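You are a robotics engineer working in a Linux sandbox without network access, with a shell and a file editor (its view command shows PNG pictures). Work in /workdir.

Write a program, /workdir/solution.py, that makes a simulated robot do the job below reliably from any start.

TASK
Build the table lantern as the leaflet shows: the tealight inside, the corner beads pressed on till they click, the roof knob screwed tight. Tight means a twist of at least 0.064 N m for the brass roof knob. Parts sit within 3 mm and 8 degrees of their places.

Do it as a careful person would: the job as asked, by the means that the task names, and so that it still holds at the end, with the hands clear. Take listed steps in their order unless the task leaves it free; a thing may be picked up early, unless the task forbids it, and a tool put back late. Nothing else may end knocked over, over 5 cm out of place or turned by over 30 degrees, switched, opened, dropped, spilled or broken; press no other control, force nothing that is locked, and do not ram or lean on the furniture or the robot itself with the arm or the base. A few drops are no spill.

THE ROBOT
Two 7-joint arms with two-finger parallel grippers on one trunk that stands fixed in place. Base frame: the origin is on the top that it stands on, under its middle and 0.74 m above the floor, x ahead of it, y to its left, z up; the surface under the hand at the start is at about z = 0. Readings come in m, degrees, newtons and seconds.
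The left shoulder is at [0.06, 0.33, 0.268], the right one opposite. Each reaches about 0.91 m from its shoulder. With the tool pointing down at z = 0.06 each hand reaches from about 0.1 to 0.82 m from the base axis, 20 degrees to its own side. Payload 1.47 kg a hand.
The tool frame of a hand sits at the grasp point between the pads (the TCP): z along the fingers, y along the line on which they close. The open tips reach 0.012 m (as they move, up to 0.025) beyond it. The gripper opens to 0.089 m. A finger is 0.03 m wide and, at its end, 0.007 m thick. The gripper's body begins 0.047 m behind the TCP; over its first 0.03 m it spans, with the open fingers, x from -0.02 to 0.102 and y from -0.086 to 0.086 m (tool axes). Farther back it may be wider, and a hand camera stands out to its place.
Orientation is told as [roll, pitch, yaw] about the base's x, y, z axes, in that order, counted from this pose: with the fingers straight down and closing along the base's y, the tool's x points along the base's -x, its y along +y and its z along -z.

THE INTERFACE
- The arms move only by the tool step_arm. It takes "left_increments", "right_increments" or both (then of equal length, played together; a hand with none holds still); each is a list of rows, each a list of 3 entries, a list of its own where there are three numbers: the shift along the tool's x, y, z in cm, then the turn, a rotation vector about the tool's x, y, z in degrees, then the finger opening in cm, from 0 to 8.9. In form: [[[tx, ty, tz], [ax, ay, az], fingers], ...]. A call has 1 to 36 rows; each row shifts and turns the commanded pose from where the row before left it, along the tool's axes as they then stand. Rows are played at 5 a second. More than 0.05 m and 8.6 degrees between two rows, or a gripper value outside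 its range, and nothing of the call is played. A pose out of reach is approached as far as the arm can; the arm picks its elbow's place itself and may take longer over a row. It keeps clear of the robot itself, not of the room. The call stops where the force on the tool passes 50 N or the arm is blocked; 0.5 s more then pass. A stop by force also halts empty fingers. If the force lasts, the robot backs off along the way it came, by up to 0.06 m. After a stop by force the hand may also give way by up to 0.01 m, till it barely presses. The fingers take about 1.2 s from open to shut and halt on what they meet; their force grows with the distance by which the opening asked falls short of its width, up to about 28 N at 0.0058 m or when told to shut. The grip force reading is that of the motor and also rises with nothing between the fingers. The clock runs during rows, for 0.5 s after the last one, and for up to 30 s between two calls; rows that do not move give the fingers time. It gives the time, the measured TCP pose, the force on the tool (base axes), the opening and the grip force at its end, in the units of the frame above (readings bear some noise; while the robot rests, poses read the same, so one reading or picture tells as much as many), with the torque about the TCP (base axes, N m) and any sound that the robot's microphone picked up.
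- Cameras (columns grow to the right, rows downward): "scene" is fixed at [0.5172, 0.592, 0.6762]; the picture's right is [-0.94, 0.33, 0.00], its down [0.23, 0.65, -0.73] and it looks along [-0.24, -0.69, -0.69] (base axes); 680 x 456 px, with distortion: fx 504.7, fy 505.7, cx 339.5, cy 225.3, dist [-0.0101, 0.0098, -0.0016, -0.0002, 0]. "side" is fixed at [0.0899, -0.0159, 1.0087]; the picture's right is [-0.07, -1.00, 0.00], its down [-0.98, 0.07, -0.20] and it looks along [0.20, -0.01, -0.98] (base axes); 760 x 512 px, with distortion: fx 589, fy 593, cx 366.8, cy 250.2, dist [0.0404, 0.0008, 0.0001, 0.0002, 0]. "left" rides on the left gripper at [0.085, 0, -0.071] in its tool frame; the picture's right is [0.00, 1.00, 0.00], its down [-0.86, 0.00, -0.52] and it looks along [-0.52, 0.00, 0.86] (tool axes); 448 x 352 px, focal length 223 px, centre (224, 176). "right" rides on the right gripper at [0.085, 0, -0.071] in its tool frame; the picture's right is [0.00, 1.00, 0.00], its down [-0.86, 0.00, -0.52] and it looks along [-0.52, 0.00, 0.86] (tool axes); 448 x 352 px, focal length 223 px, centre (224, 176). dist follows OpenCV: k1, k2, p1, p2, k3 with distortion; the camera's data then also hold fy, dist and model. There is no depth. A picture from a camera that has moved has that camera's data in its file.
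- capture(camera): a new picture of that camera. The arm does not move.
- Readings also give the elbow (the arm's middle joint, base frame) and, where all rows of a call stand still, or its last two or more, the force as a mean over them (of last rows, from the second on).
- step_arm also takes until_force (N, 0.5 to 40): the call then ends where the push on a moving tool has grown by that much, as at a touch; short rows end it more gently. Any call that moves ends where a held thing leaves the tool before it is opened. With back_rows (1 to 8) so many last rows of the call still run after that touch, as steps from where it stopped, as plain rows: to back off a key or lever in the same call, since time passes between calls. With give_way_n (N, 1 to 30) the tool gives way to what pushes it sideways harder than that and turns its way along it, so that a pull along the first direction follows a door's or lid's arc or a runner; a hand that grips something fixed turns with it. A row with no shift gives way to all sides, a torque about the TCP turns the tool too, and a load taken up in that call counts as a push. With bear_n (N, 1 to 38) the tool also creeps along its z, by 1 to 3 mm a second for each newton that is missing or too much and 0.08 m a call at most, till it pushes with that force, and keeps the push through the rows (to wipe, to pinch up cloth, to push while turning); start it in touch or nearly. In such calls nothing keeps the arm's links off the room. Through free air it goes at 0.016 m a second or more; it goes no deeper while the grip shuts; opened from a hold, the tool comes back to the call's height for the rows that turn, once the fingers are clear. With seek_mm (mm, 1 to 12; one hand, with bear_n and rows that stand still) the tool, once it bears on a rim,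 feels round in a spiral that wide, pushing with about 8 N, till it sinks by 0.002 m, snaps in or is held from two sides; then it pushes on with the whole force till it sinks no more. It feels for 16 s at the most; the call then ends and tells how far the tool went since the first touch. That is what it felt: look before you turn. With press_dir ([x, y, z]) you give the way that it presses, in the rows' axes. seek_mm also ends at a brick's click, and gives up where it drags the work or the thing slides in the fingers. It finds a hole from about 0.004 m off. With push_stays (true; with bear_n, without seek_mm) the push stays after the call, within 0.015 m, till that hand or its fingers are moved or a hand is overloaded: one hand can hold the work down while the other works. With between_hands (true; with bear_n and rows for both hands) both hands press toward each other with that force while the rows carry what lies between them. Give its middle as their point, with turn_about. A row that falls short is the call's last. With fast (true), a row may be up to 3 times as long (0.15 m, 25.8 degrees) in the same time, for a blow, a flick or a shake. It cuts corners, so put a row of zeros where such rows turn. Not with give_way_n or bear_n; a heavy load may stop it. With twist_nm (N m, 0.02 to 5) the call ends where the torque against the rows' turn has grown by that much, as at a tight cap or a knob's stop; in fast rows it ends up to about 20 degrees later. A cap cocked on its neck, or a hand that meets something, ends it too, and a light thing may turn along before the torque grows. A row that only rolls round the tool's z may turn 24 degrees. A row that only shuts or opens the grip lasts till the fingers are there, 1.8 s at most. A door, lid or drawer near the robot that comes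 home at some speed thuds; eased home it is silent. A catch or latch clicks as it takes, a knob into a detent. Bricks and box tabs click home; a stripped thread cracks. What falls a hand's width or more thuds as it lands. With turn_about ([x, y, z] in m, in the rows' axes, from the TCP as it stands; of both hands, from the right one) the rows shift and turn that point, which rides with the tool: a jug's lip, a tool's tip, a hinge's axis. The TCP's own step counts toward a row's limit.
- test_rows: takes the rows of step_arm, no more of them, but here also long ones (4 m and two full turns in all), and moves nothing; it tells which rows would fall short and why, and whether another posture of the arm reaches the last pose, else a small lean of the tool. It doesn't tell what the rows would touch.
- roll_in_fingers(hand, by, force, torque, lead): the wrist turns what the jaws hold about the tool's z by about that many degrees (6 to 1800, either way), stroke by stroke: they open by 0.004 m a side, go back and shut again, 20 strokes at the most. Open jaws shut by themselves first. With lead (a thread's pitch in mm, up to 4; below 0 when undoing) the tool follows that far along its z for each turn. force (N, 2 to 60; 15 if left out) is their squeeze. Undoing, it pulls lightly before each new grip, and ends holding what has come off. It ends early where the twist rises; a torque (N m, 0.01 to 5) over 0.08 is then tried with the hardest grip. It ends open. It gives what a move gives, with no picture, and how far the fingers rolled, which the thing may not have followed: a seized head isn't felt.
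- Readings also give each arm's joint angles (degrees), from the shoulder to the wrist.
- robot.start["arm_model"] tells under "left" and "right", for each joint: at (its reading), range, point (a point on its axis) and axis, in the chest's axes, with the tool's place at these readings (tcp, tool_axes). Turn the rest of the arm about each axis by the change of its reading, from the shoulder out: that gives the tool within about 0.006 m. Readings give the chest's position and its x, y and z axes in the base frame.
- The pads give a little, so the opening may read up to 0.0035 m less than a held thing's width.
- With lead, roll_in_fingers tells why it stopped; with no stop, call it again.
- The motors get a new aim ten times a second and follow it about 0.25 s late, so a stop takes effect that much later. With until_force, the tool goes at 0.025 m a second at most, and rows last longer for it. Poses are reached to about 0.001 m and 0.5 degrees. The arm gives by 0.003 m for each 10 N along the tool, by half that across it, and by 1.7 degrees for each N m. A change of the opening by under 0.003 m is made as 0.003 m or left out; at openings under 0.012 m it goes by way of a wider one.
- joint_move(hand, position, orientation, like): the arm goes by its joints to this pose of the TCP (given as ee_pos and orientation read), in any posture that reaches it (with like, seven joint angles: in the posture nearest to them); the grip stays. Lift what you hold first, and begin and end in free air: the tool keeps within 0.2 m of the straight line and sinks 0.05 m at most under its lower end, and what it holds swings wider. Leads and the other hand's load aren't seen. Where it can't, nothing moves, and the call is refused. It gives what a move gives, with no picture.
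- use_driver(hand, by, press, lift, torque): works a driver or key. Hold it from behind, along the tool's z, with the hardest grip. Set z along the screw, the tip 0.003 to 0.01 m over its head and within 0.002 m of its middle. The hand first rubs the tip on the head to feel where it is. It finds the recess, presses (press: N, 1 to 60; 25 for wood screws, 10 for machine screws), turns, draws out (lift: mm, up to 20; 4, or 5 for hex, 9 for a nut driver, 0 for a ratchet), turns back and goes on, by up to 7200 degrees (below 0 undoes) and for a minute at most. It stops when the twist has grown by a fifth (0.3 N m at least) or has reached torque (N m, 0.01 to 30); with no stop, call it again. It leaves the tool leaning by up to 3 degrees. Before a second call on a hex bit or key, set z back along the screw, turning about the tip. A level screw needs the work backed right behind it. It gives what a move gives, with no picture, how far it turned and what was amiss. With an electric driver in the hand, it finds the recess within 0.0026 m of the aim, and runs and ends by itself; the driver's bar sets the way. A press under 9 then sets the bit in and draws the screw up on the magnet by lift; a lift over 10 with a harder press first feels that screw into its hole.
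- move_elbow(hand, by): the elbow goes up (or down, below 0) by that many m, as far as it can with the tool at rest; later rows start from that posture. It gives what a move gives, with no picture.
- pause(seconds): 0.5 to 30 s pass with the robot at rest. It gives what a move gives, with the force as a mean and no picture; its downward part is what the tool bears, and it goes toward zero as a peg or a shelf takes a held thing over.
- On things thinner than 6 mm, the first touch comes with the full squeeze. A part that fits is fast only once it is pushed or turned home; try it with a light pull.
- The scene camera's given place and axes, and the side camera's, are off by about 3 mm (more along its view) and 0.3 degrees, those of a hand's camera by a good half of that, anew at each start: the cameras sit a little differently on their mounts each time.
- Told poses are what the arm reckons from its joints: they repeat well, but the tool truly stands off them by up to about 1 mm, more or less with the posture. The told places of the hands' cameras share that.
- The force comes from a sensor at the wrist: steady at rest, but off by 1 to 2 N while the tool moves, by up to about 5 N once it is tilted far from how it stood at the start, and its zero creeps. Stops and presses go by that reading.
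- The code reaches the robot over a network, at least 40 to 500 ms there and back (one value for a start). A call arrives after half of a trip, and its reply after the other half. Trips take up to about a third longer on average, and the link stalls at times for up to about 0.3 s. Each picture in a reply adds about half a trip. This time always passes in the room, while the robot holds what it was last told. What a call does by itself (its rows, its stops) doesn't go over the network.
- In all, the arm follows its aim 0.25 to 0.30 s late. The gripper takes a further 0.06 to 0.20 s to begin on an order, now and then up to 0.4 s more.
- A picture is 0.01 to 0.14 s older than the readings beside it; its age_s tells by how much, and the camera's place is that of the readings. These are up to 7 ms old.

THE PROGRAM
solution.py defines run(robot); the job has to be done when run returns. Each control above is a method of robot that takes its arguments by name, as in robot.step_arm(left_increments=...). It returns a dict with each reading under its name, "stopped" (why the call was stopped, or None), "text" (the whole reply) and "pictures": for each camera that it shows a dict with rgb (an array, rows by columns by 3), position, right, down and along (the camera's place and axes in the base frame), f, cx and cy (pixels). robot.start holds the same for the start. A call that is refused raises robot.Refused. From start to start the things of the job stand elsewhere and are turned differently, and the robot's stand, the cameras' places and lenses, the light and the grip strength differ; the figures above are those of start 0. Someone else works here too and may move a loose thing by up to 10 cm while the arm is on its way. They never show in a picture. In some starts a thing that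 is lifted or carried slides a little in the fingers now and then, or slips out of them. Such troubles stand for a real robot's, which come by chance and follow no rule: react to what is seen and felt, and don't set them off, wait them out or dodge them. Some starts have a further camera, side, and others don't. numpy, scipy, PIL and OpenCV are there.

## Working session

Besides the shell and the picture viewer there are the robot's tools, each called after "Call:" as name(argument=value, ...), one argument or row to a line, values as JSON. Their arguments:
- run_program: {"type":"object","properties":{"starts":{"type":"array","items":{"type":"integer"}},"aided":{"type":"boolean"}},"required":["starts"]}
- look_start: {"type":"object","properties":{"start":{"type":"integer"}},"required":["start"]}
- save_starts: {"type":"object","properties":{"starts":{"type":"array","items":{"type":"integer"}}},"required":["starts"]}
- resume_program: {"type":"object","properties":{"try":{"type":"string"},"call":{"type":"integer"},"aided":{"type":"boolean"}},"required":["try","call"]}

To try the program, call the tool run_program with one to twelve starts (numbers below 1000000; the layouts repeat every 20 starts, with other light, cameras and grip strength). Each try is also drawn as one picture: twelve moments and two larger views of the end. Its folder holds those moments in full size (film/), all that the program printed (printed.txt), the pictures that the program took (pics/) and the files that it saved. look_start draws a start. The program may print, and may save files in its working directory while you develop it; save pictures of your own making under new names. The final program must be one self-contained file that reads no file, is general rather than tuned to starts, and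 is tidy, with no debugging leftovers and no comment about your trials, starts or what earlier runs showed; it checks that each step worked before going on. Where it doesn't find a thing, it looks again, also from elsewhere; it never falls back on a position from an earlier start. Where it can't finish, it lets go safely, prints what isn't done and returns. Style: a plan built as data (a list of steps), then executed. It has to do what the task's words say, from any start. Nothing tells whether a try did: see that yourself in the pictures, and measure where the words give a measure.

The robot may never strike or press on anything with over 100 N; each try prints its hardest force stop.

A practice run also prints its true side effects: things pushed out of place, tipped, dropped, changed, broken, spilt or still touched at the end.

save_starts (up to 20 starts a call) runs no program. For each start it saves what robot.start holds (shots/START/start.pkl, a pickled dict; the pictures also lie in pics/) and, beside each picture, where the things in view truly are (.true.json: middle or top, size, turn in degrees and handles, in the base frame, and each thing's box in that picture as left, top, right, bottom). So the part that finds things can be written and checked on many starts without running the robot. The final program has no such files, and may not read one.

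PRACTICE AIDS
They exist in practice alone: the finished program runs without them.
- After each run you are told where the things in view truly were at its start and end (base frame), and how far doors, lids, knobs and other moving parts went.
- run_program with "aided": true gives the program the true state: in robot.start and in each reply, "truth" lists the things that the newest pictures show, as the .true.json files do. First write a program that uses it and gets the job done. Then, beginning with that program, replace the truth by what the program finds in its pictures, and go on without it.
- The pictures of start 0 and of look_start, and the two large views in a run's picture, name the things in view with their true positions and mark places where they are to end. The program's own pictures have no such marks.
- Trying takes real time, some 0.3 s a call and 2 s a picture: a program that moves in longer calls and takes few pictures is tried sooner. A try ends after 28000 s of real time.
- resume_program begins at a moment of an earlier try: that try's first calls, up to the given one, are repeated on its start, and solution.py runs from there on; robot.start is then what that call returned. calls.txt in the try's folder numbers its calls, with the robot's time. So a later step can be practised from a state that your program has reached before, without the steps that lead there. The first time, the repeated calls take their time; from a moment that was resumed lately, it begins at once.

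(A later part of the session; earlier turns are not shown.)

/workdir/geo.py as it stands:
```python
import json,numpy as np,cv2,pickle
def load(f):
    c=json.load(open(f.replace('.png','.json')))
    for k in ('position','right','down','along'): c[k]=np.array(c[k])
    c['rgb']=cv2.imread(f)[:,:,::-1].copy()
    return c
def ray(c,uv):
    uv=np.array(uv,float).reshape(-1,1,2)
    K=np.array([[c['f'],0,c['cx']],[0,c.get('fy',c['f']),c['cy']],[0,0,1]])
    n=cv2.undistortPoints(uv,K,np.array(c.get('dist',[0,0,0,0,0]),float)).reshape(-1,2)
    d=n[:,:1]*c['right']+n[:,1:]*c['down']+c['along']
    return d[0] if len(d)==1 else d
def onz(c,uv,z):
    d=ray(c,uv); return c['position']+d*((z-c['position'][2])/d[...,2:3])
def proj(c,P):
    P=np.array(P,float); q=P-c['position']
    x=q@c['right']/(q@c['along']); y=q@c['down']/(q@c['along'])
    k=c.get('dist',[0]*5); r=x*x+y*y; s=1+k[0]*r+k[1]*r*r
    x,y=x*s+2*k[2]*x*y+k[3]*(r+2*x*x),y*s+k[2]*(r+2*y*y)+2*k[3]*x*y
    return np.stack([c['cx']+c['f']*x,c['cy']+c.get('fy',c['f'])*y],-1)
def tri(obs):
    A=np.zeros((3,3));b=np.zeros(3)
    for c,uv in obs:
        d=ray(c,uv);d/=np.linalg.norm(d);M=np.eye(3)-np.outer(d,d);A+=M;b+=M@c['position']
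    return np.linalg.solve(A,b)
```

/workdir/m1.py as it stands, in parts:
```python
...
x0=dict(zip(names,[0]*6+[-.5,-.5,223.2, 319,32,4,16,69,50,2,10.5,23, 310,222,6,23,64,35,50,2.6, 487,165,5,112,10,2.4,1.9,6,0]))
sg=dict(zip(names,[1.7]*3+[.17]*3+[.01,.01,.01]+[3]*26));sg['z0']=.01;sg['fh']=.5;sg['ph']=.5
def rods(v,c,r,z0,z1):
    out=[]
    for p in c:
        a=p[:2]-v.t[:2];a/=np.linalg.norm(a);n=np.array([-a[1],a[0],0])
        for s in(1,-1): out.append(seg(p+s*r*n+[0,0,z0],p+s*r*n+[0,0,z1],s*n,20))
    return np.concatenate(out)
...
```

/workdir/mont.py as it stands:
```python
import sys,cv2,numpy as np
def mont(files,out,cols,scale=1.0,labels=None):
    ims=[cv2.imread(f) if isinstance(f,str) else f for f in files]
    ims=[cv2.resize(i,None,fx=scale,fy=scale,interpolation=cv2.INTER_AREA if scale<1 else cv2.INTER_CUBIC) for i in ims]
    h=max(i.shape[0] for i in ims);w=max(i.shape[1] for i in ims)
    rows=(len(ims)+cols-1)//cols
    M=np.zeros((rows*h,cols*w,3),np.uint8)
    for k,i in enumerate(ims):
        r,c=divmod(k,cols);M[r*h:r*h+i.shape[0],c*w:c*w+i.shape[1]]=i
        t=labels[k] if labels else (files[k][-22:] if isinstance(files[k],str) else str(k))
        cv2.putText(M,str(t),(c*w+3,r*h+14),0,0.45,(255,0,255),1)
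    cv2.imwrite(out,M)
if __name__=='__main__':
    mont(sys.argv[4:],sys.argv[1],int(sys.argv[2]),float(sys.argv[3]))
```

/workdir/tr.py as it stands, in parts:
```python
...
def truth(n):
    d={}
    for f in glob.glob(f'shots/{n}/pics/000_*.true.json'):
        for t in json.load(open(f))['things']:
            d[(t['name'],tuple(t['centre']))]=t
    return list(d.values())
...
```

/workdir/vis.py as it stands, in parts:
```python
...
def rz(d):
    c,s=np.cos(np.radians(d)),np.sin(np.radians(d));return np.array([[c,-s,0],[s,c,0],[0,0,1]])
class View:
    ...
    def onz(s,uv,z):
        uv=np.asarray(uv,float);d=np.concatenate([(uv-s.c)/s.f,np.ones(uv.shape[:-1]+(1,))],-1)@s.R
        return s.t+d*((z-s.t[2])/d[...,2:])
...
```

View /workdir/v/a.png

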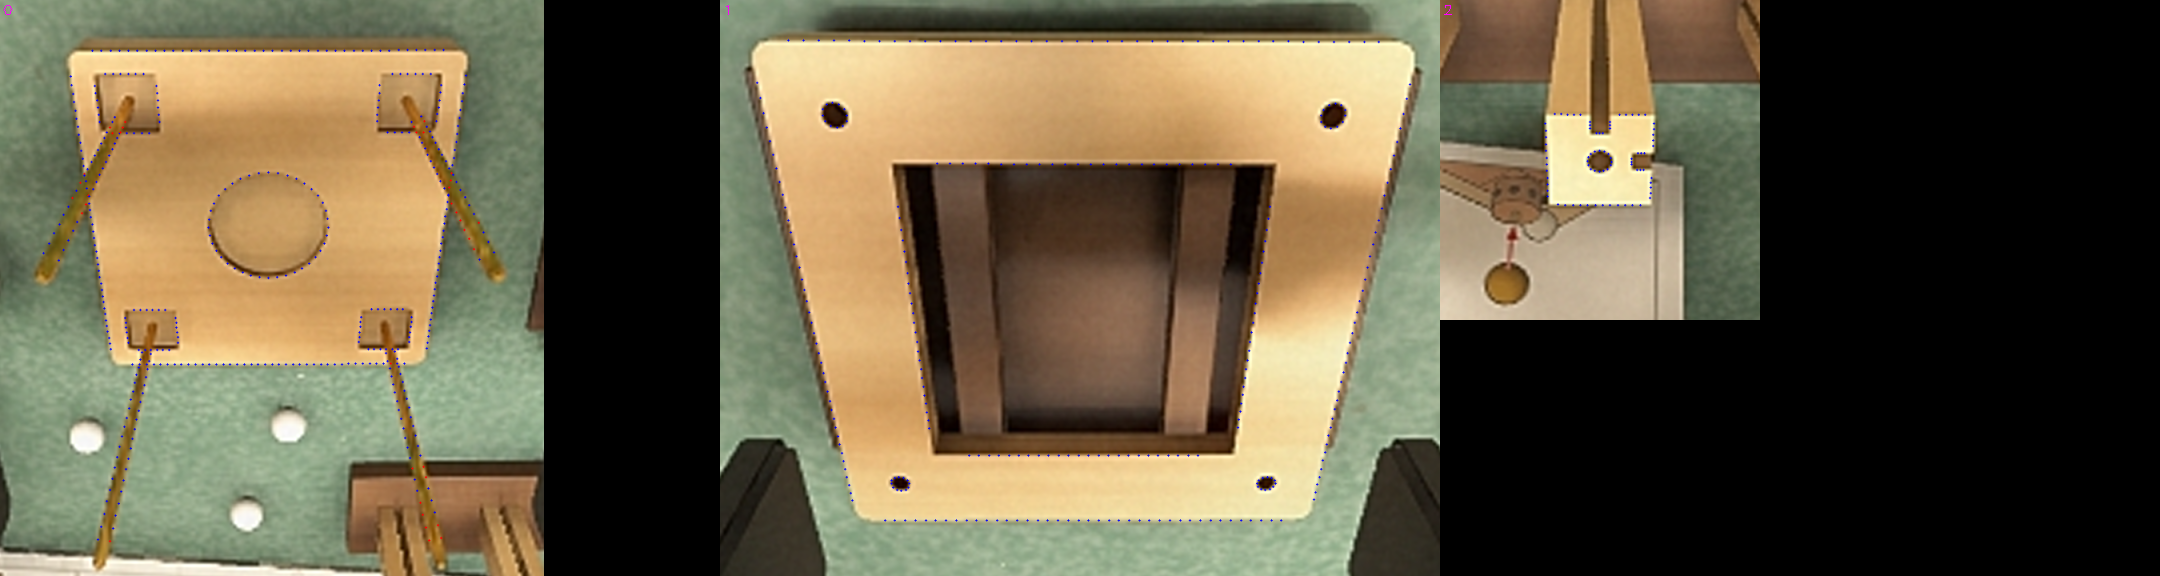

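```bash
cd /workdir; sed -e "s/\[.01,.01,.01\]/[2,2,2]/" m1.py > m1b.py; python3 m1b.py;  sed -e "s/^def rods/x0['fi']=40;sg.update(rod=.01,fc=.01)\ndef rods/" m1.py > m1c.py; python3 m1c.py;  sed -e "s/^def rods/x0['fi']=40;sg.update(rod=.01,fc=.01)\ndef rods/" m1b.py > m1c.py; python3 m1c.py
python3 - <<'E'
from vis import *
np.set_printoptions(precision=1,suppress=True,linewidth=160)
import geo
d='runs/004_start0/pics/'
a,b=load(d+'050_right.png'),load(d+'053_right.png')
def uv(k,x,y,cy=165): 
    r,c=divmod(k,3);return ((x-600*c)/4+224-75,(y-480*r)/4+cy-60)
def T(p,q): return geo.tri([(a,uv(5,*p)),(b,uv(6,*q))])*1000
print('chimney top',T((1494,799),(286,1275)),'stud top',T((1493,823),(286,1298)))
for z in (4,6,8): print(z,[(geo.onz(a,uv(5,*p),z/1000)*1000-[226,-233,0])@rz(30) for p in ((1232,512),(1758,512),(1712,828),(1650,869),(1342,869),(1281,825))])
for z in (50,52): print(z,[(geo.onz(a,uv(5,*p),z/1000)*1000-[226,-233,0])@rz(30) for p in ((1418,797),(1571,797),(1494,735),(1494,863))])
for z in (34,36,38): print(z,[(geo.onz(b,uv(6,*p),z/1000)*1000-[226,-233,0])@rz(30) for p in ((202,1175),(370,1172),(286,1168))])
c=load(d+'048_right.png');print('dish',[(geo.onz(c,uv(4,*p,176),.014)*1000) for p in ((736,735),(753,735),(1028,735),(1045,735))])
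c=load(d+'055_right.png');print('knob',[(geo.onz(c,uv(7,*p,176),.009)*1000) for p in ((849,1072),(979,1072))])
c=load(d+'058_right.png');print('bead',[(geo.onz(c,uv(8,*p,176),.007)*1000) for p in ((1436,1199),(1550,1199))])
# finger tips
import glob
for f,w in zip(sorted(glob.glob('runs/005_start0/pics/*left.png'))[1:],(88.8,60,40,20,0)):
    c=load(f);m=(c['rgb'].max(2)<60).astype(np.uint8);m=cv2.morphologyEx(m,cv2.MORPH_OPEN,np.ones((3,3)))
    n,l=cv2.connectedComponents(m);ys,xs=np.nonzero(l==l[335,60 if w>50 else 130]);y=ys.min()
    t=(y-176)/223.2;dx,dz=-.5176-.8556*t,.8556-.5176*t
    print(w,y,xs[ys<=y+1].min(),xs[ys<=y+1].max(),'tip z',-71+dz*(15-85)/dx, [(u-224)/223.2*(15-85)/dx for u in (xs[ys<=y+1].min(),xs[ys<=y+1].max())])
E
```

```text
n 3667 mad 0.148
mx=-0.47(0.06) my=1.32(0.12) mz=-2.50(0.36) rx=0.04(0.07) ry=0.04(0.06) rz=-0.05(0.03) cx=-0.37(0.22) cy=-1.00(0.32) f=222.88(0.41) bx=318.72(0.02) by=31.65(0.02) byaw=4.12(0.03) bh=16.70(0.22) bw=69.35(0.09) rod=50.34(0.05) rodr=1.85(0.02) sq=10.85(0.04) rr=23.54(0.06) fx=309.93(0.02) fy=222.27(0.02) fyaw=5.98(0.04) fh=22.62(0.13) fw=64.49(0.09) fi=40.22(0.06) fc=50.32(0.08) fr=2.47(0.03) px=487.37(0.05) py=164.67(0.05) pyaw=4.91(0.27) ph=111.71(0.15) pw=10.18(0.04) pr=2.34(0.05) gw=1.87(0.06) gd=6.20(0.09) z0=0.00(0.01)
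n 3664 mad 0.153
mx=-0.48(0.06) my=1.41(0.09) mz=-2.03(0.08) rx=-0.16(0.03) ry=0.01(0.02) rz=-0.06(0.03) cx=-0.50(0.01) cy=-0.50(0.01) f=223.20(0.01) bx=318.72(0.02) by=31.65(0.02) byaw=4.13(0.04) bh=17.70(0.17) bw=68.92(0.04) rod=50.01(0.01) rodr=1.85(0.02) sq=10.78(0.04) rr=23.40(0.06) fx=309.94(0.02) fy=222.25(0.02) fyaw=5.99(0.04) fh=23.24(0.07) fw=64.04(0.03) fi=39.94(0.03) fc=50.00(0.01) fr=2.45(0.03) px=487.44(0.04) py=164.70(0.05) pyaw=5.01(0.27) ph=112.13(0.12) pw=10.10(0.04) pr=2.33(0.05) gw=1.85(0.06) gd=6.15(0.09) z0=0.00(0.01)
n 3665 mad 0.149
mx=-0.49(0.06) my=1.43(0.11) mz=-2.62(0.31) rx=-0.11(0.07) ry=0.07(0.06) rz=-0.06(0.03) cx=-0.26(0.22) cy=-0.61(0.31) f=223.96(0.35) bx=318.72(0.02) by=31.65(0.02) byaw=4.13(0.04) bh=17.57(0.18) bw=68.87(0.05) rod=50.01(0.01) rodr=1.85(0.02) sq=10.77(0.04) rr=23.38(0.06) fx=309.93(0.02) fy=222.25(0.02) fyaw=6.00(0.04) fh=23.16(0.08) fw=64.09(0.04) fi=39.97(0.03) fc=50.00(0.01) fr=2.46(0.03) px=487.45(0.04) py=164.69(0.05) pyaw=5.02(0.27) ph=112.11(0.12) pw=10.11(0.04) pr=2.33(0.05) gw=1.85(0.06) gd=6.16(0.09) z0=0.00(0.01)
chimney top [ 226.3 -232.4   48.4] stud top [ 226.2 -232.6   54.9]
4 [array([-48. ,  33.5,   4. ]), array([48.4, 33.9,  4. ]), array([ 49. , -36.9,   4. ]), array([ 36.2, -48.6,   4. ]), array([-35. , -48.8,   4. ]), array([-47.6, -36.5,   4. ])]
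6 [array([-47.4,  34.1,   6. ]), array([47.9, 34.5,  6. ]), array([ 48.4, -35.5,   6. ]), array([ 35.7, -47. ,   6. ]), array([-34.6, -47.3,   6. ]), array([-47. , -35.1,   6. ])]
8 [array([-46.8,  34.6,   8. ]), array([47.3, 35. ,  8. ]), array([ 47.9, -34.1,   8. ]), array([ 35.3, -45.5,   8. ]), array([-34.2, -45.7,   8. ]), array([-46.4, -33.7,   8. ])]
50 [array([-11.7,   1.4,  50. ]), array([12.5,  1.5, 50. ]), array([ 0.3, 12.7, 50. ]), array([  0.3, -11.6,  50. ])]
52 [array([-11.5,   2.7,  52. ]), array([12.3,  2.8, 52. ]), array([ 0.3, 13.8, 52. ]), array([  0.3, -10.1,  52. ])]
34 [array([11.6, 14.8, 34. ]), array([ 12.1, -13.5,  34. ]), array([12.9,  0.6, 34. ])]
36 [array([12.6, 14.6, 36. ]), array([ 13.1, -13.3,  36. ]), array([13.8,  0.6, 36. ])]
38 [array([13.6, 14.3, 38. ]), array([ 14.1, -13.1,  38. ]), array([14.8,  0.6, 38. ])]
dish [array([181. , -92.5,  14. ]), array([183.5, -92.5,  14. ]), array([223.9, -92.6,  14. ]), array([226.4, -92.6,  14. ])]
knob [array([ 254.7, -353.5,    9. ]), array([ 254.7, -373.1,    9. ])]
bead [array([185.6,  31.1,   7. ]), array([191.4,  47.4,   7. ])]
88.8 212 115 129 tip z 11.440709323151424 [np.float64(-52.14244632949981), np.float64(-45.44525138809617)]
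60 201 152 161 tip z 20.01845830419188 [np.float64(-36.81026761064553), np.float64(-32.208984159314845)]
40 198 173 183 tip z 22.566417410089613 [np.float64(-26.572084930635697), np.float64(-21.3618721991385)]
20 196 193 201 tip z 24.31984241292544 [np.float64(-16.36003290703762), np.float64(-12.138088931027912)]
0 197 214 235 tip z 23.437510899209514 [np.float64(-5.243605946908341), np.float64(5.767966541599175)]
```

```bash
cd /workdir
python3 - <<'E'
import pickle,numpy as np
np.set_printoptions(precision=2,suppress=True,linewidth=160)
log=pickle.load(open('runs/007_start0/log.pkl','rb'))
g=np.arange(-2.2,2.2,.04);K=np.stack(np.meshgrid(g,g,g[g>=0],indexing='ij'),-1).reshape(-1,3);K=K[np.linalg.norm(K,axis=1)>.4]
for seg in (log[1:151],log[232:]):
    C=np.array([l[0] for l in seg])*1000;M=np.array([l[2] for l in seg])*1000;M-=C.mean(0)
    S=np.concatenate([abs(np.exp(2j*np.pi*K[i:i+20000]@M.T).mean(1)) for i in range(0,len(K),20000)])
    out=[]
    for i in np.argsort(-S)[:3000]:
        if all(min(np.linalg.norm(K[i]-k),np.linalg.norm(K[i]+k))>.25 for k in out):
            out.append(K[i]);print(K[i],np.linalg.norm(K[i]).round(2),S[i].round(2))
            if len(out)>5:break
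    D=np.linalg.norm(C[:,None]-C,axis=2);E=np.linalg.norm(M[:,None]-M,axis=2)
    print(np.sort(E[(D>0)&(D<.4)])[::2])
E
```

```text
[0.16 0.8  1.44] 1.66 0.28
[-0.08 -1.08  1.24] 1.65 0.27
[-0.56  1.16  0.  ] 1.29 0.27
[-0.16  0.84  1.44] 1.67 0.26
[0.36 0.92 0.  ] 0.99 0.26
[0.72 0.32 2.12] 2.26 0.26
[0.14 0.22 0.24 0.32 0.33 0.41 0.46 0.47 0.47 0.51 0.54 0.54 0.55 0.57 0.62 0.63 0.65 0.65 0.65 0.66 0.68 0.71 0.71 0.73 0.73 0.77 0.77 0.81 0.83 0.83 0.88
 0.92 1.12 1.14 1.14 1.16 1.22 1.27 1.32 1.35 1.37 1.44]
[-0.04 -0.04  0.96] 0.96 0.45
[ 1.8  -0.2   0.56] 1.9 0.33
[0.76 2.16 0.72] 2.4 0.31
[-1.72  0.44  1.2 ] 2.14 0.31
[ 0.72 -0.84  1.2 ] 1.63 0.31
[-0.08 -1.48  1.36] 2.01 0.31
[0.32 0.36 0.46 0.46 0.52 0.64 0.65 0.69 0.73 0.75 0.78 0.97 1.02 1.12 1.35 1.44]
```

```bash
mkdir -p /workdir/src; cd /workdir; cat > src/a_base.py <<'E'
"""Builds the table lantern as its leaflet shows.

Lengths are in millimetres and angles in degrees, in the robot's base frame.
"""
import cv2
import numpy as np

# ---------------------------------------------------------------- geometry

UP = np.array([0.0, 0.0, 1.0])
TOOL_DOWN = np.diag([-1.0, 1.0, -1.0])


class Trouble(Exception):
    """A step did not work out as planned."""


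def vec(*values):
    return np.array(values, float)


def norm(v):
    return float(np.linalg.norm(v))


def rot(turn):
    """The rotation matrix of a rotation vector."""
    return cv2.Rodrigues(np.radians(np.asarray(turn, float)))[0]


def turn_of(R):
    """The rotation vector of a rotation matrix that turns by less than half a turn."""
    sine = vec(R[2, 1] - R[1, 2], R[0, 2] - R[2, 0], R[1, 0] - R[0, 1]) / 2
    return sine / max(norm(sine), 1e-12) * np.degrees(np.arctan2(norm(sine), (np.trace(R) - 1) / 2))


def rz(angle):
    c, s = np.cos(np.radians(angle)), np.sin(np.radians(angle))
    return np.array([[c, -s, 0], [s, c, 0], [0, 0, 1]])


def heading(v):
    return float(np.degrees(np.arctan2(v[1], v[0])))


def wrap(angle, period=360):
    return (angle + period / 2) % period - period / 2


class Pose:
    """A place p and axes R; a @ b chains two poses."""

    def __init__(self, p=(0, 0, 0), R=None):
        self.p = np.array(p, float)
        self.R = np.eye(3) if R is None else R

    def __matmul__(self, other):
        return Pose(self.at(other.p), self.R @ other.R)

    def at(self, points):
        return np.asarray(points, float) @ self.R.T + self.p

    def inverse(self):
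        return Pose(-self.R.T @ self.p, self.R.T)

    def shifted(self, by):
        return Pose(self.p + by, self.R)

    def at_height(self, z):
        return Pose((self.p[0], self.p[1], z), self.R)

    def nudged(self, six):
        """Shifted along and turned about its own axes."""
        return self @ Pose(six[:3], rot(six[3:]))

    @property
    def yaw(self):
        return heading(self.R[:, 1]) - 90


def upright(x, y, z=0.0, yaw=0.0):
    return Pose((x, y, z), rz(yaw))


def tool_down(x, y, z, yaw):
    return Pose((x, y, z), rz(yaw) @ TOOL_DOWN)
E
cat > src/b_hand.py <<'E'


# ---------------------------------------------------------------- the hands

OPEN = 88.9
ROW_SHIFT, ROW_TURN, MOST_ROWS = 48.0, 8.3, 36
CAMERA_IN_TOOL = Pose((85, 0, -71), np.array([[0, -.8556, -.5176], [1, 0, 0], [0, -.5176, .8556]]))


def tip_reach(opening):
    """How far the finger tips reach beyond the TCP; they swing forward as they close."""
    return np.sqrt(55.0 ** 2 - ((opening - 18) / 2) ** 2) - 30


class Hand:
    """One arm with its gripper and camera."""

    def __init__(self, robot, side):
        self.robot, self.side = robot, side
        self.sign = 1 if side == "left" else -1
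        self.shoulder = 1000 * np.array(robot.start["arm_model"][side]["point"][0][:2])
        self.mount = np.zeros(6)
        self.read(robot.start)
        self.aim, self.grip = self.pose, min(self.width, OPEN)

    def read(self, reply):
        roll, pitch, yaw = reply[self.side + "_orientation"]
        self.pose = Pose(1000 * np.array(reply[self.side + "_ee_pos"]),
                         rz(yaw) @ rot((0, pitch, 0)) @ rot((roll, 0, 0)) @ TOOL_DOWN)
        self.width = 1000 * reply[self.side + "_width"]
        self.force = np.array(reply[self.side + "_force"])
        self.torque = np.array(reply[self.side + "_ft_torque"])
        self.joints = reply[self.side + "_joint angles"]
        self.elbow = 1000 * np.array(reply[self.side + "_elbow"])
        self.reply = reply

    def wrist(self, pose):
        """The angle of the last joint at a pose, with the elbow straight up."""
        return wrap(self.sign * (pose.yaw - heading(pose.p[:2] - self.shoulder)) - 180)

    def polar(self, pose, wrist):
        """A pose as numbers that can be blended without passing the wrist's stop."""
        offset = pose.p[:2] - self.shoulder
        yaw = heading(offset) + self.sign * (wrist + 180)
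        return np.r_[pose.p, yaw, turn_of(rz(-yaw) @ pose.R @ TOOL_DOWN)]

    def rows(self, way, grip, shift=ROW_SHIFT, turn=ROW_TURN):
        """Rows that lead from the present aim through the poses of a way."""
        wrist = self.joints[6] + wrap(self.wrist(self.aim) - self.joints[6])
        here, a, rows = self.aim, self.polar(self.aim, wrist), []
        for pose in way:
            near = abs(wrap(self.wrist(pose) - wrist)) < 20
            wrist = wrist + wrap(self.wrist(pose) - wrist) if near else self.wrist(pose)
            b = self.polar(pose, wrist)
            count = int(max(1, np.ceil(norm((b - a)[:3]) / shift), np.ceil(norm((b - a)[3:]) / turn)))
            for c in np.linspace(a, b, count + 1)[1:]:
                there = Pose(c[:3], rz(c[3]) @ rot(c[4:]) @ TOOL_DOWN)
                step = here.inverse() @ there
                rows.append([(step.p / 10).tolist(), turn_of(step.R).tolist(), grip / 10])
                here = there
            a = b
        return rows

    def move(self, *way, grip=None, shift=ROW_SHIFT, rest=0, **options):
        """Go through the poses; gives why the arm stopped early, or None."""
        self.grip = self.grip if grip is None else float(np.clip(grip, 0, OPEN))
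        way = way or (self.aim,)
        rows = self.rows(way, self.grip, shift) + [[[0, 0, 0], [0, 0, 0], self.grip / 10]] * rest
        for first in range(0, len(rows), MOST_ROWS):
            self.read(self.robot.step_arm(**{self.side + "_increments": rows[first:first + MOST_ROWS]}, **options))
            if self.reply["stopped"]:
                self.aim = self.pose
                return self.reply["stopped"]
        miss = way[-1].inverse() @ self.pose
        self.aim = way[-1].nudged(np.r_[miss.p - np.clip(miss.p, -.6, .6),
                                        turn_of(miss.R) - np.clip(turn_of(miss.R), -.3, .3)])
        return None

    def reaches(self, *way):
        rows = self.rows(way, self.grip, shift=400, turn=90)
        return self.robot.test_rows(**{self.side + "_increments": rows})["text"]

    def look(self):
        return self.robot.capture(camera=self.side)["pictures"][self.side]
E
cat > e6.py <<'E'
import pickle
def run(robot):
    L,R=Hand(robot,'left'),Hand(robot,'right');out=[];truth={}
    def note(r):
        for t in r.get('truth',[]): truth[(t['name'],tuple(t['centre']))]=t
    note(robot.start)
    def shot(H,tag,*way):
        s=H.move(*way);r=robot.capture(camera=H.side);note(r);out.append((tag,H.side,r['pictures'][H.side]))
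        print(tag,H.side,s,(H.pose.p-way[-1].p).round(1),H.joints,H.elbow.round(),r['t'] if 't' in r else '')
    def find(n): return [t for k,t in truth.items() if n in k[0]]
    def near(H,tag,t,z):
        x,y=np.array(t['centre'][:2])*1000;yaw=heading(vec(x,y)-H.shoulder)+H.sign*90
        o=rz(yaw)@vec(85-.5*(z+71-t['centre'][2]*1000),0,0)
        if 230<norm(vec(x,y)+o[:2]-H.shoulder)<640: shot(H,tag,H.aim.at_height(max(H.aim.p[2],260)),tool_down(x+o[0],y+o[1],260,yaw),tool_down(x+o[0],y+o[1],z,yaw))
    R.move(R.aim.at_height(380),tool_down(140,-640,380,-160))
    for y in (130,-100): shot(L,'survey',L.aim.at_height(380),tool_down(320,y,380,90))
    near(L,'post',find('post')[0],200)
    near(L,'frame',find('frame')[0],170)
    L.move(L.aim.at_height(380),tool_down(140,640,380,160))
    for y in (-480,-250,-20): shot(R,'survey',tool_down(320,y,380,-90))
    near(R,'base',find('base')[0],220)
    near(R,'panel',find('blue')[0],200)
    near(R,'roof',find('roof')[0],200)
    pickle.dump((out,list(truth.values())),open('data.pkl','wb'))
E
cat src/a_base.py src/b_hand.py e6.py > solution.py
```

```text
(no output)
```

Call:
run_program(
  starts=[22,36],
  aided=true,
)

```text
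start 22: the program ran to its end; ended at 38 s after 20 calls; force stops 0; side effects: none; picture: runs/008_start22/film.png
truly, at the start (base frame, m): lantern base middle [0.344, -0.007, 0.066], turned -6.0 degrees; brass tealight dish middle [0.105, -0.195, 0.007], turned 109.0 degrees; tealight middle [0.337, -0.367, 0.009], turned -35.0 degrees; grooved post middle [0.479, 0.246, 0.062], turned 86.0 degrees; grooved post middle [0.475, 0.192, 0.062], turned 176.0 degrees; grooved post middle [0.472, 0.138, 0.062], turned 86.0 degrees; grooved post middle [0.468, 0.084, 0.062], turned 176.0 degrees; red window panel middle [0.494, -0.157, 0.052], turned -90.0 degrees; yellow window panel middle [0.414, -0.273, 0.052], turned -90.0 degrees; green window panel middle [0.494, -0.273, 0.052], turned -90.0 degrees; blue window panel middle [0.414, -0.157, 0.052], turned -90.0 degrees; square frame middle [0.207, 0.2, 0.019], turned -67.0 degrees; copper roof middle [0.629, -0.289, 0.029], turned -92.0 degrees; white corner bead middle [0.569, 0.34, 0.008], turned -61.0 degrees; white corner bead middle [0.481, -0.056, 0.008], turned -101.0 degrees; white corner bead middle [0.242, -0.131, 0.008], turned -113.0 degrees
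truly, at the end (base frame, m): lantern base middle [0.344, -0.007, 0.066], turned -6.0 degrees; brass tealight dish middle [0.105, -0.195, 0.007], turned 109.0 degrees; tealight middle [0.337, -0.367, 0.009], turned -35.0 degrees; grooved post middle [0.479, 0.246, 0.062], turned 86.0 degrees; grooved post middle [0.475, 0.192, 0.062], turned 176.0 degrees; grooved post middle [0.472, 0.138, 0.062], turned 86.0 degrees; grooved post middle [0.468, 0.084, 0.062], turned 176.0 degrees; red window panel middle [0.494, -0.157, 0.052], turned -90.0 degrees; yellow window panel middle [0.414, -0.273, 0.052], turned -90.0 degrees; green window panel middle [0.494, -0.273, 0.052], turned -90.0 degrees; blue window panel middle [0.414, -0.157, 0.052], turned -90.0 degrees; square frame middle [0.207, 0.2, 0.019], turned -67.0 degrees; copper roof middle [0.629, -0.289, 0.029], turned -92.0 degrees; white corner bead middle [0.569, 0.34, 0.008], turned -61.0 degrees; white corner bead middle [0.481, -0.056, 0.008], turned -101.0 degrees; white corner bead middle [0.242, -0.131, 0.008], turned -113.0 degrees
survey left None [ 0.1 -0.6 -0.3] [20.4, -28.9, 12.2, 118.3, 5.9, 89.9, -58.9] [-34. 353. 549.] 
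survey left None [-1.1 -1.5 -0.3] [29.2, 7.3, 32.8, 84.5, -3.9, 89.4, -28.4] [117. 266. 553.] 
post left None [ 0.7  0.7 -0.6] [8.5, -6.0, 5.2, 128.4, 0.6, 57.5, -87.9] [ 81. 322. 565.] 
survey right None [ 0.4 -0.2  0.1] [36.4, -49.1, -37.2, 119.6, -27.9, 101.9, -86.2] [ -78. -471.  491.] 
survey right None [ 0.3 -0.9 -0.5] [41.9, -40.5, -15.1, 124.9, -9.8, 94.6, -60.5] [ -44. -441.  524.] 
survey right None [0.1 0.3 0.1] [48.4, -13.1, 1.4, 105.7, 0.3, 87.8, -40.2] [  49. -341.  565.] 
base right None [ 0.3  0.2 -0.1] [52.5, -6.5, -0.1, 125.5, -0.1, 61.1, -86.2] [  72. -315.  565.] 
panel right None [ 0.6  0.3 -0.4] [43.9, -12.6, -13.7, 134.8, -3.3, 57.5, -83.8] [  58. -349.  565.] 
roof right None [ 0.4  0.6 -0.3] [29.1, 22.8, -25.6, 94.1, 10.6, 65.6, -93.1] [ 209. -273.  520.]

start 36: the program ran to its end; ended at 35 s after 20 calls; force stops 0; side effects: none; picture: runs/008_start36/film.png
truly, at the start (base frame, m): lantern base middle [0.364, -0.286, 0.066], turned -87.0 degrees; brass tealight dish middle [0.275, -0.527, 0.007], turned 155.0 degrees; tealight middle [0.292, -0.434, 0.009], turned 33.0 degrees; grooved post middle [0.445, 0.015, 0.062], turned 108.0 degrees; grooved post middle [0.462, -0.036, 0.062], turned -162.0 degrees; grooved post middle [0.478, -0.087, 0.062], turned 108.0 degrees; grooved post middle [0.495, -0.139, 0.062], turned -162.0 degrees; red window panel middle [0.473, -0.507, 0.052], turned -91.0 degrees; yellow window panel middle [0.392, -0.622, 0.052], turned -91.0 degrees; green window panel middle [0.472, -0.623, 0.052], turned -91.0 degrees; blue window panel middle [0.393, -0.506, 0.052], turned -91.0 degrees; square frame middle [0.245, -0.09, 0.019], turned -88.0 degrees; copper roof middle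 [0.07, -0.521, 0.029], turned -47.0 degrees; white corner bead middle [0.366, -0.171, 0.008], turned -50.0 degrees; white corner bead middle [0.222, -0.418, 0.008], turned 132.0 degrees; white corner bead middle [0.258, -0.37, 0.008], turned 88.0 degrees
truly, at the end (base frame, m): lantern base middle [0.364, -0.286, 0.066], turned -87.0 degrees; brass tealight dish middle [0.275, -0.527, 0.007], turned 155.0 degrees; tealight middle [0.292, -0.434, 0.009], turned 33.0 degrees; grooved post middle [0.445, 0.015, 0.062], turned 108.0 degrees; grooved post middle [0.462, -0.036, 0.062], turned -162.0 degrees; grooved post middle [0.478, -0.087, 0.062], turned 108.0 degrees; grooved post middle [0.495, -0.139, 0.062], turned -162.0 degrees; red window panel middle [0.473, -0.507, 0.052], turned -91.0 degrees; yellow window panel middle [0.392, -0.622, 0.052], turned -91.0 degrees; green window panel middle [0.472, -0.623, 0.052], turned -91.0 degrees; blue window panel middle [0.393, -0.506, 0.052], turned -91.0 degrees; square frame middle [0.245, -0.09, 0.019], turned -88.0 degrees; copper roof middle [0.07, -0.521, 0.029], turned -47.0 degrees; white corner bead middle [0.366, -0.171, 0.008], turned -50.0 degrees; white corner bead middle [0.222, -0.418, 0.008], turned 132.0 degrees; white corner bead middle [0.258, -0.37, 0.008], turned 88.0 degrees
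survey left None [-0.4  0.  -0.6] [32.4, -28.0, 3.7, 118.4, 1.8, 89.7, -54.1] [-19. 376. 551.] 
survey left None [0.  1.3 0.1] [40.0, 6.4, 20.4, 84.7, -2.1, 89.5, -29.6] [111. 264. 554.] 
post left None [ 0.1 -0.7 -0.2] [28.5, 7.0, 13.7, 113.5, -2.0, 59.5, -86.2] [130. 278. 553.] 
frame left None [ 0.9 -0.6  0. ] [41.3, 2.3, 28.4, 124.7, -1.5, 53.2, -85.6] [ 87. 273. 559.] 
survey right None [ 0.1  0.7 -0.6] [-24.5, -33.4, -3.4, 122.2, -2.3, 91.2, -117.6] [ -48. -284.  541.] 
survey right None [-0.3 -0.2 -0.5] [-18.1, -42.7, 20.7, 124.7, 14.0, 96.1, -91.1] [ -89. -262.  517.] 
survey right None [-1.2  0.   0.1] [-21.7, -27.9, 53.8, 104.8, 22.3, 92.7, -60.4] [ -26. -250.  541.] 
base right None [0.2 0.8 0.2] [-19.0, -36.1, 28.3, 146.5, 17.6, 67.4, -100.8] [ -60. -262.  532.] 
panel right None [ 0.6  0.5 -0.5] [-39.9, -16.4, 15.0, 138.1, 5.0, 57.8, -90.4] [  43. -298.  563.]
```

```bash
cd /workdir; ls runs; python3 mont.py v/a.png 4 1 $(ls runs/008*/pics/*.png | tail -n +5 | head -8) $(ls runs/009*/pics/*.png | tail -n +5| head -8)
```

```text
002_start5
003_start0
004_start0
005_start0
006_start0
007_start0
008_start22
008_start36ls: cannot access 'runs/009*/pics/*.png': No such file or directory
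```

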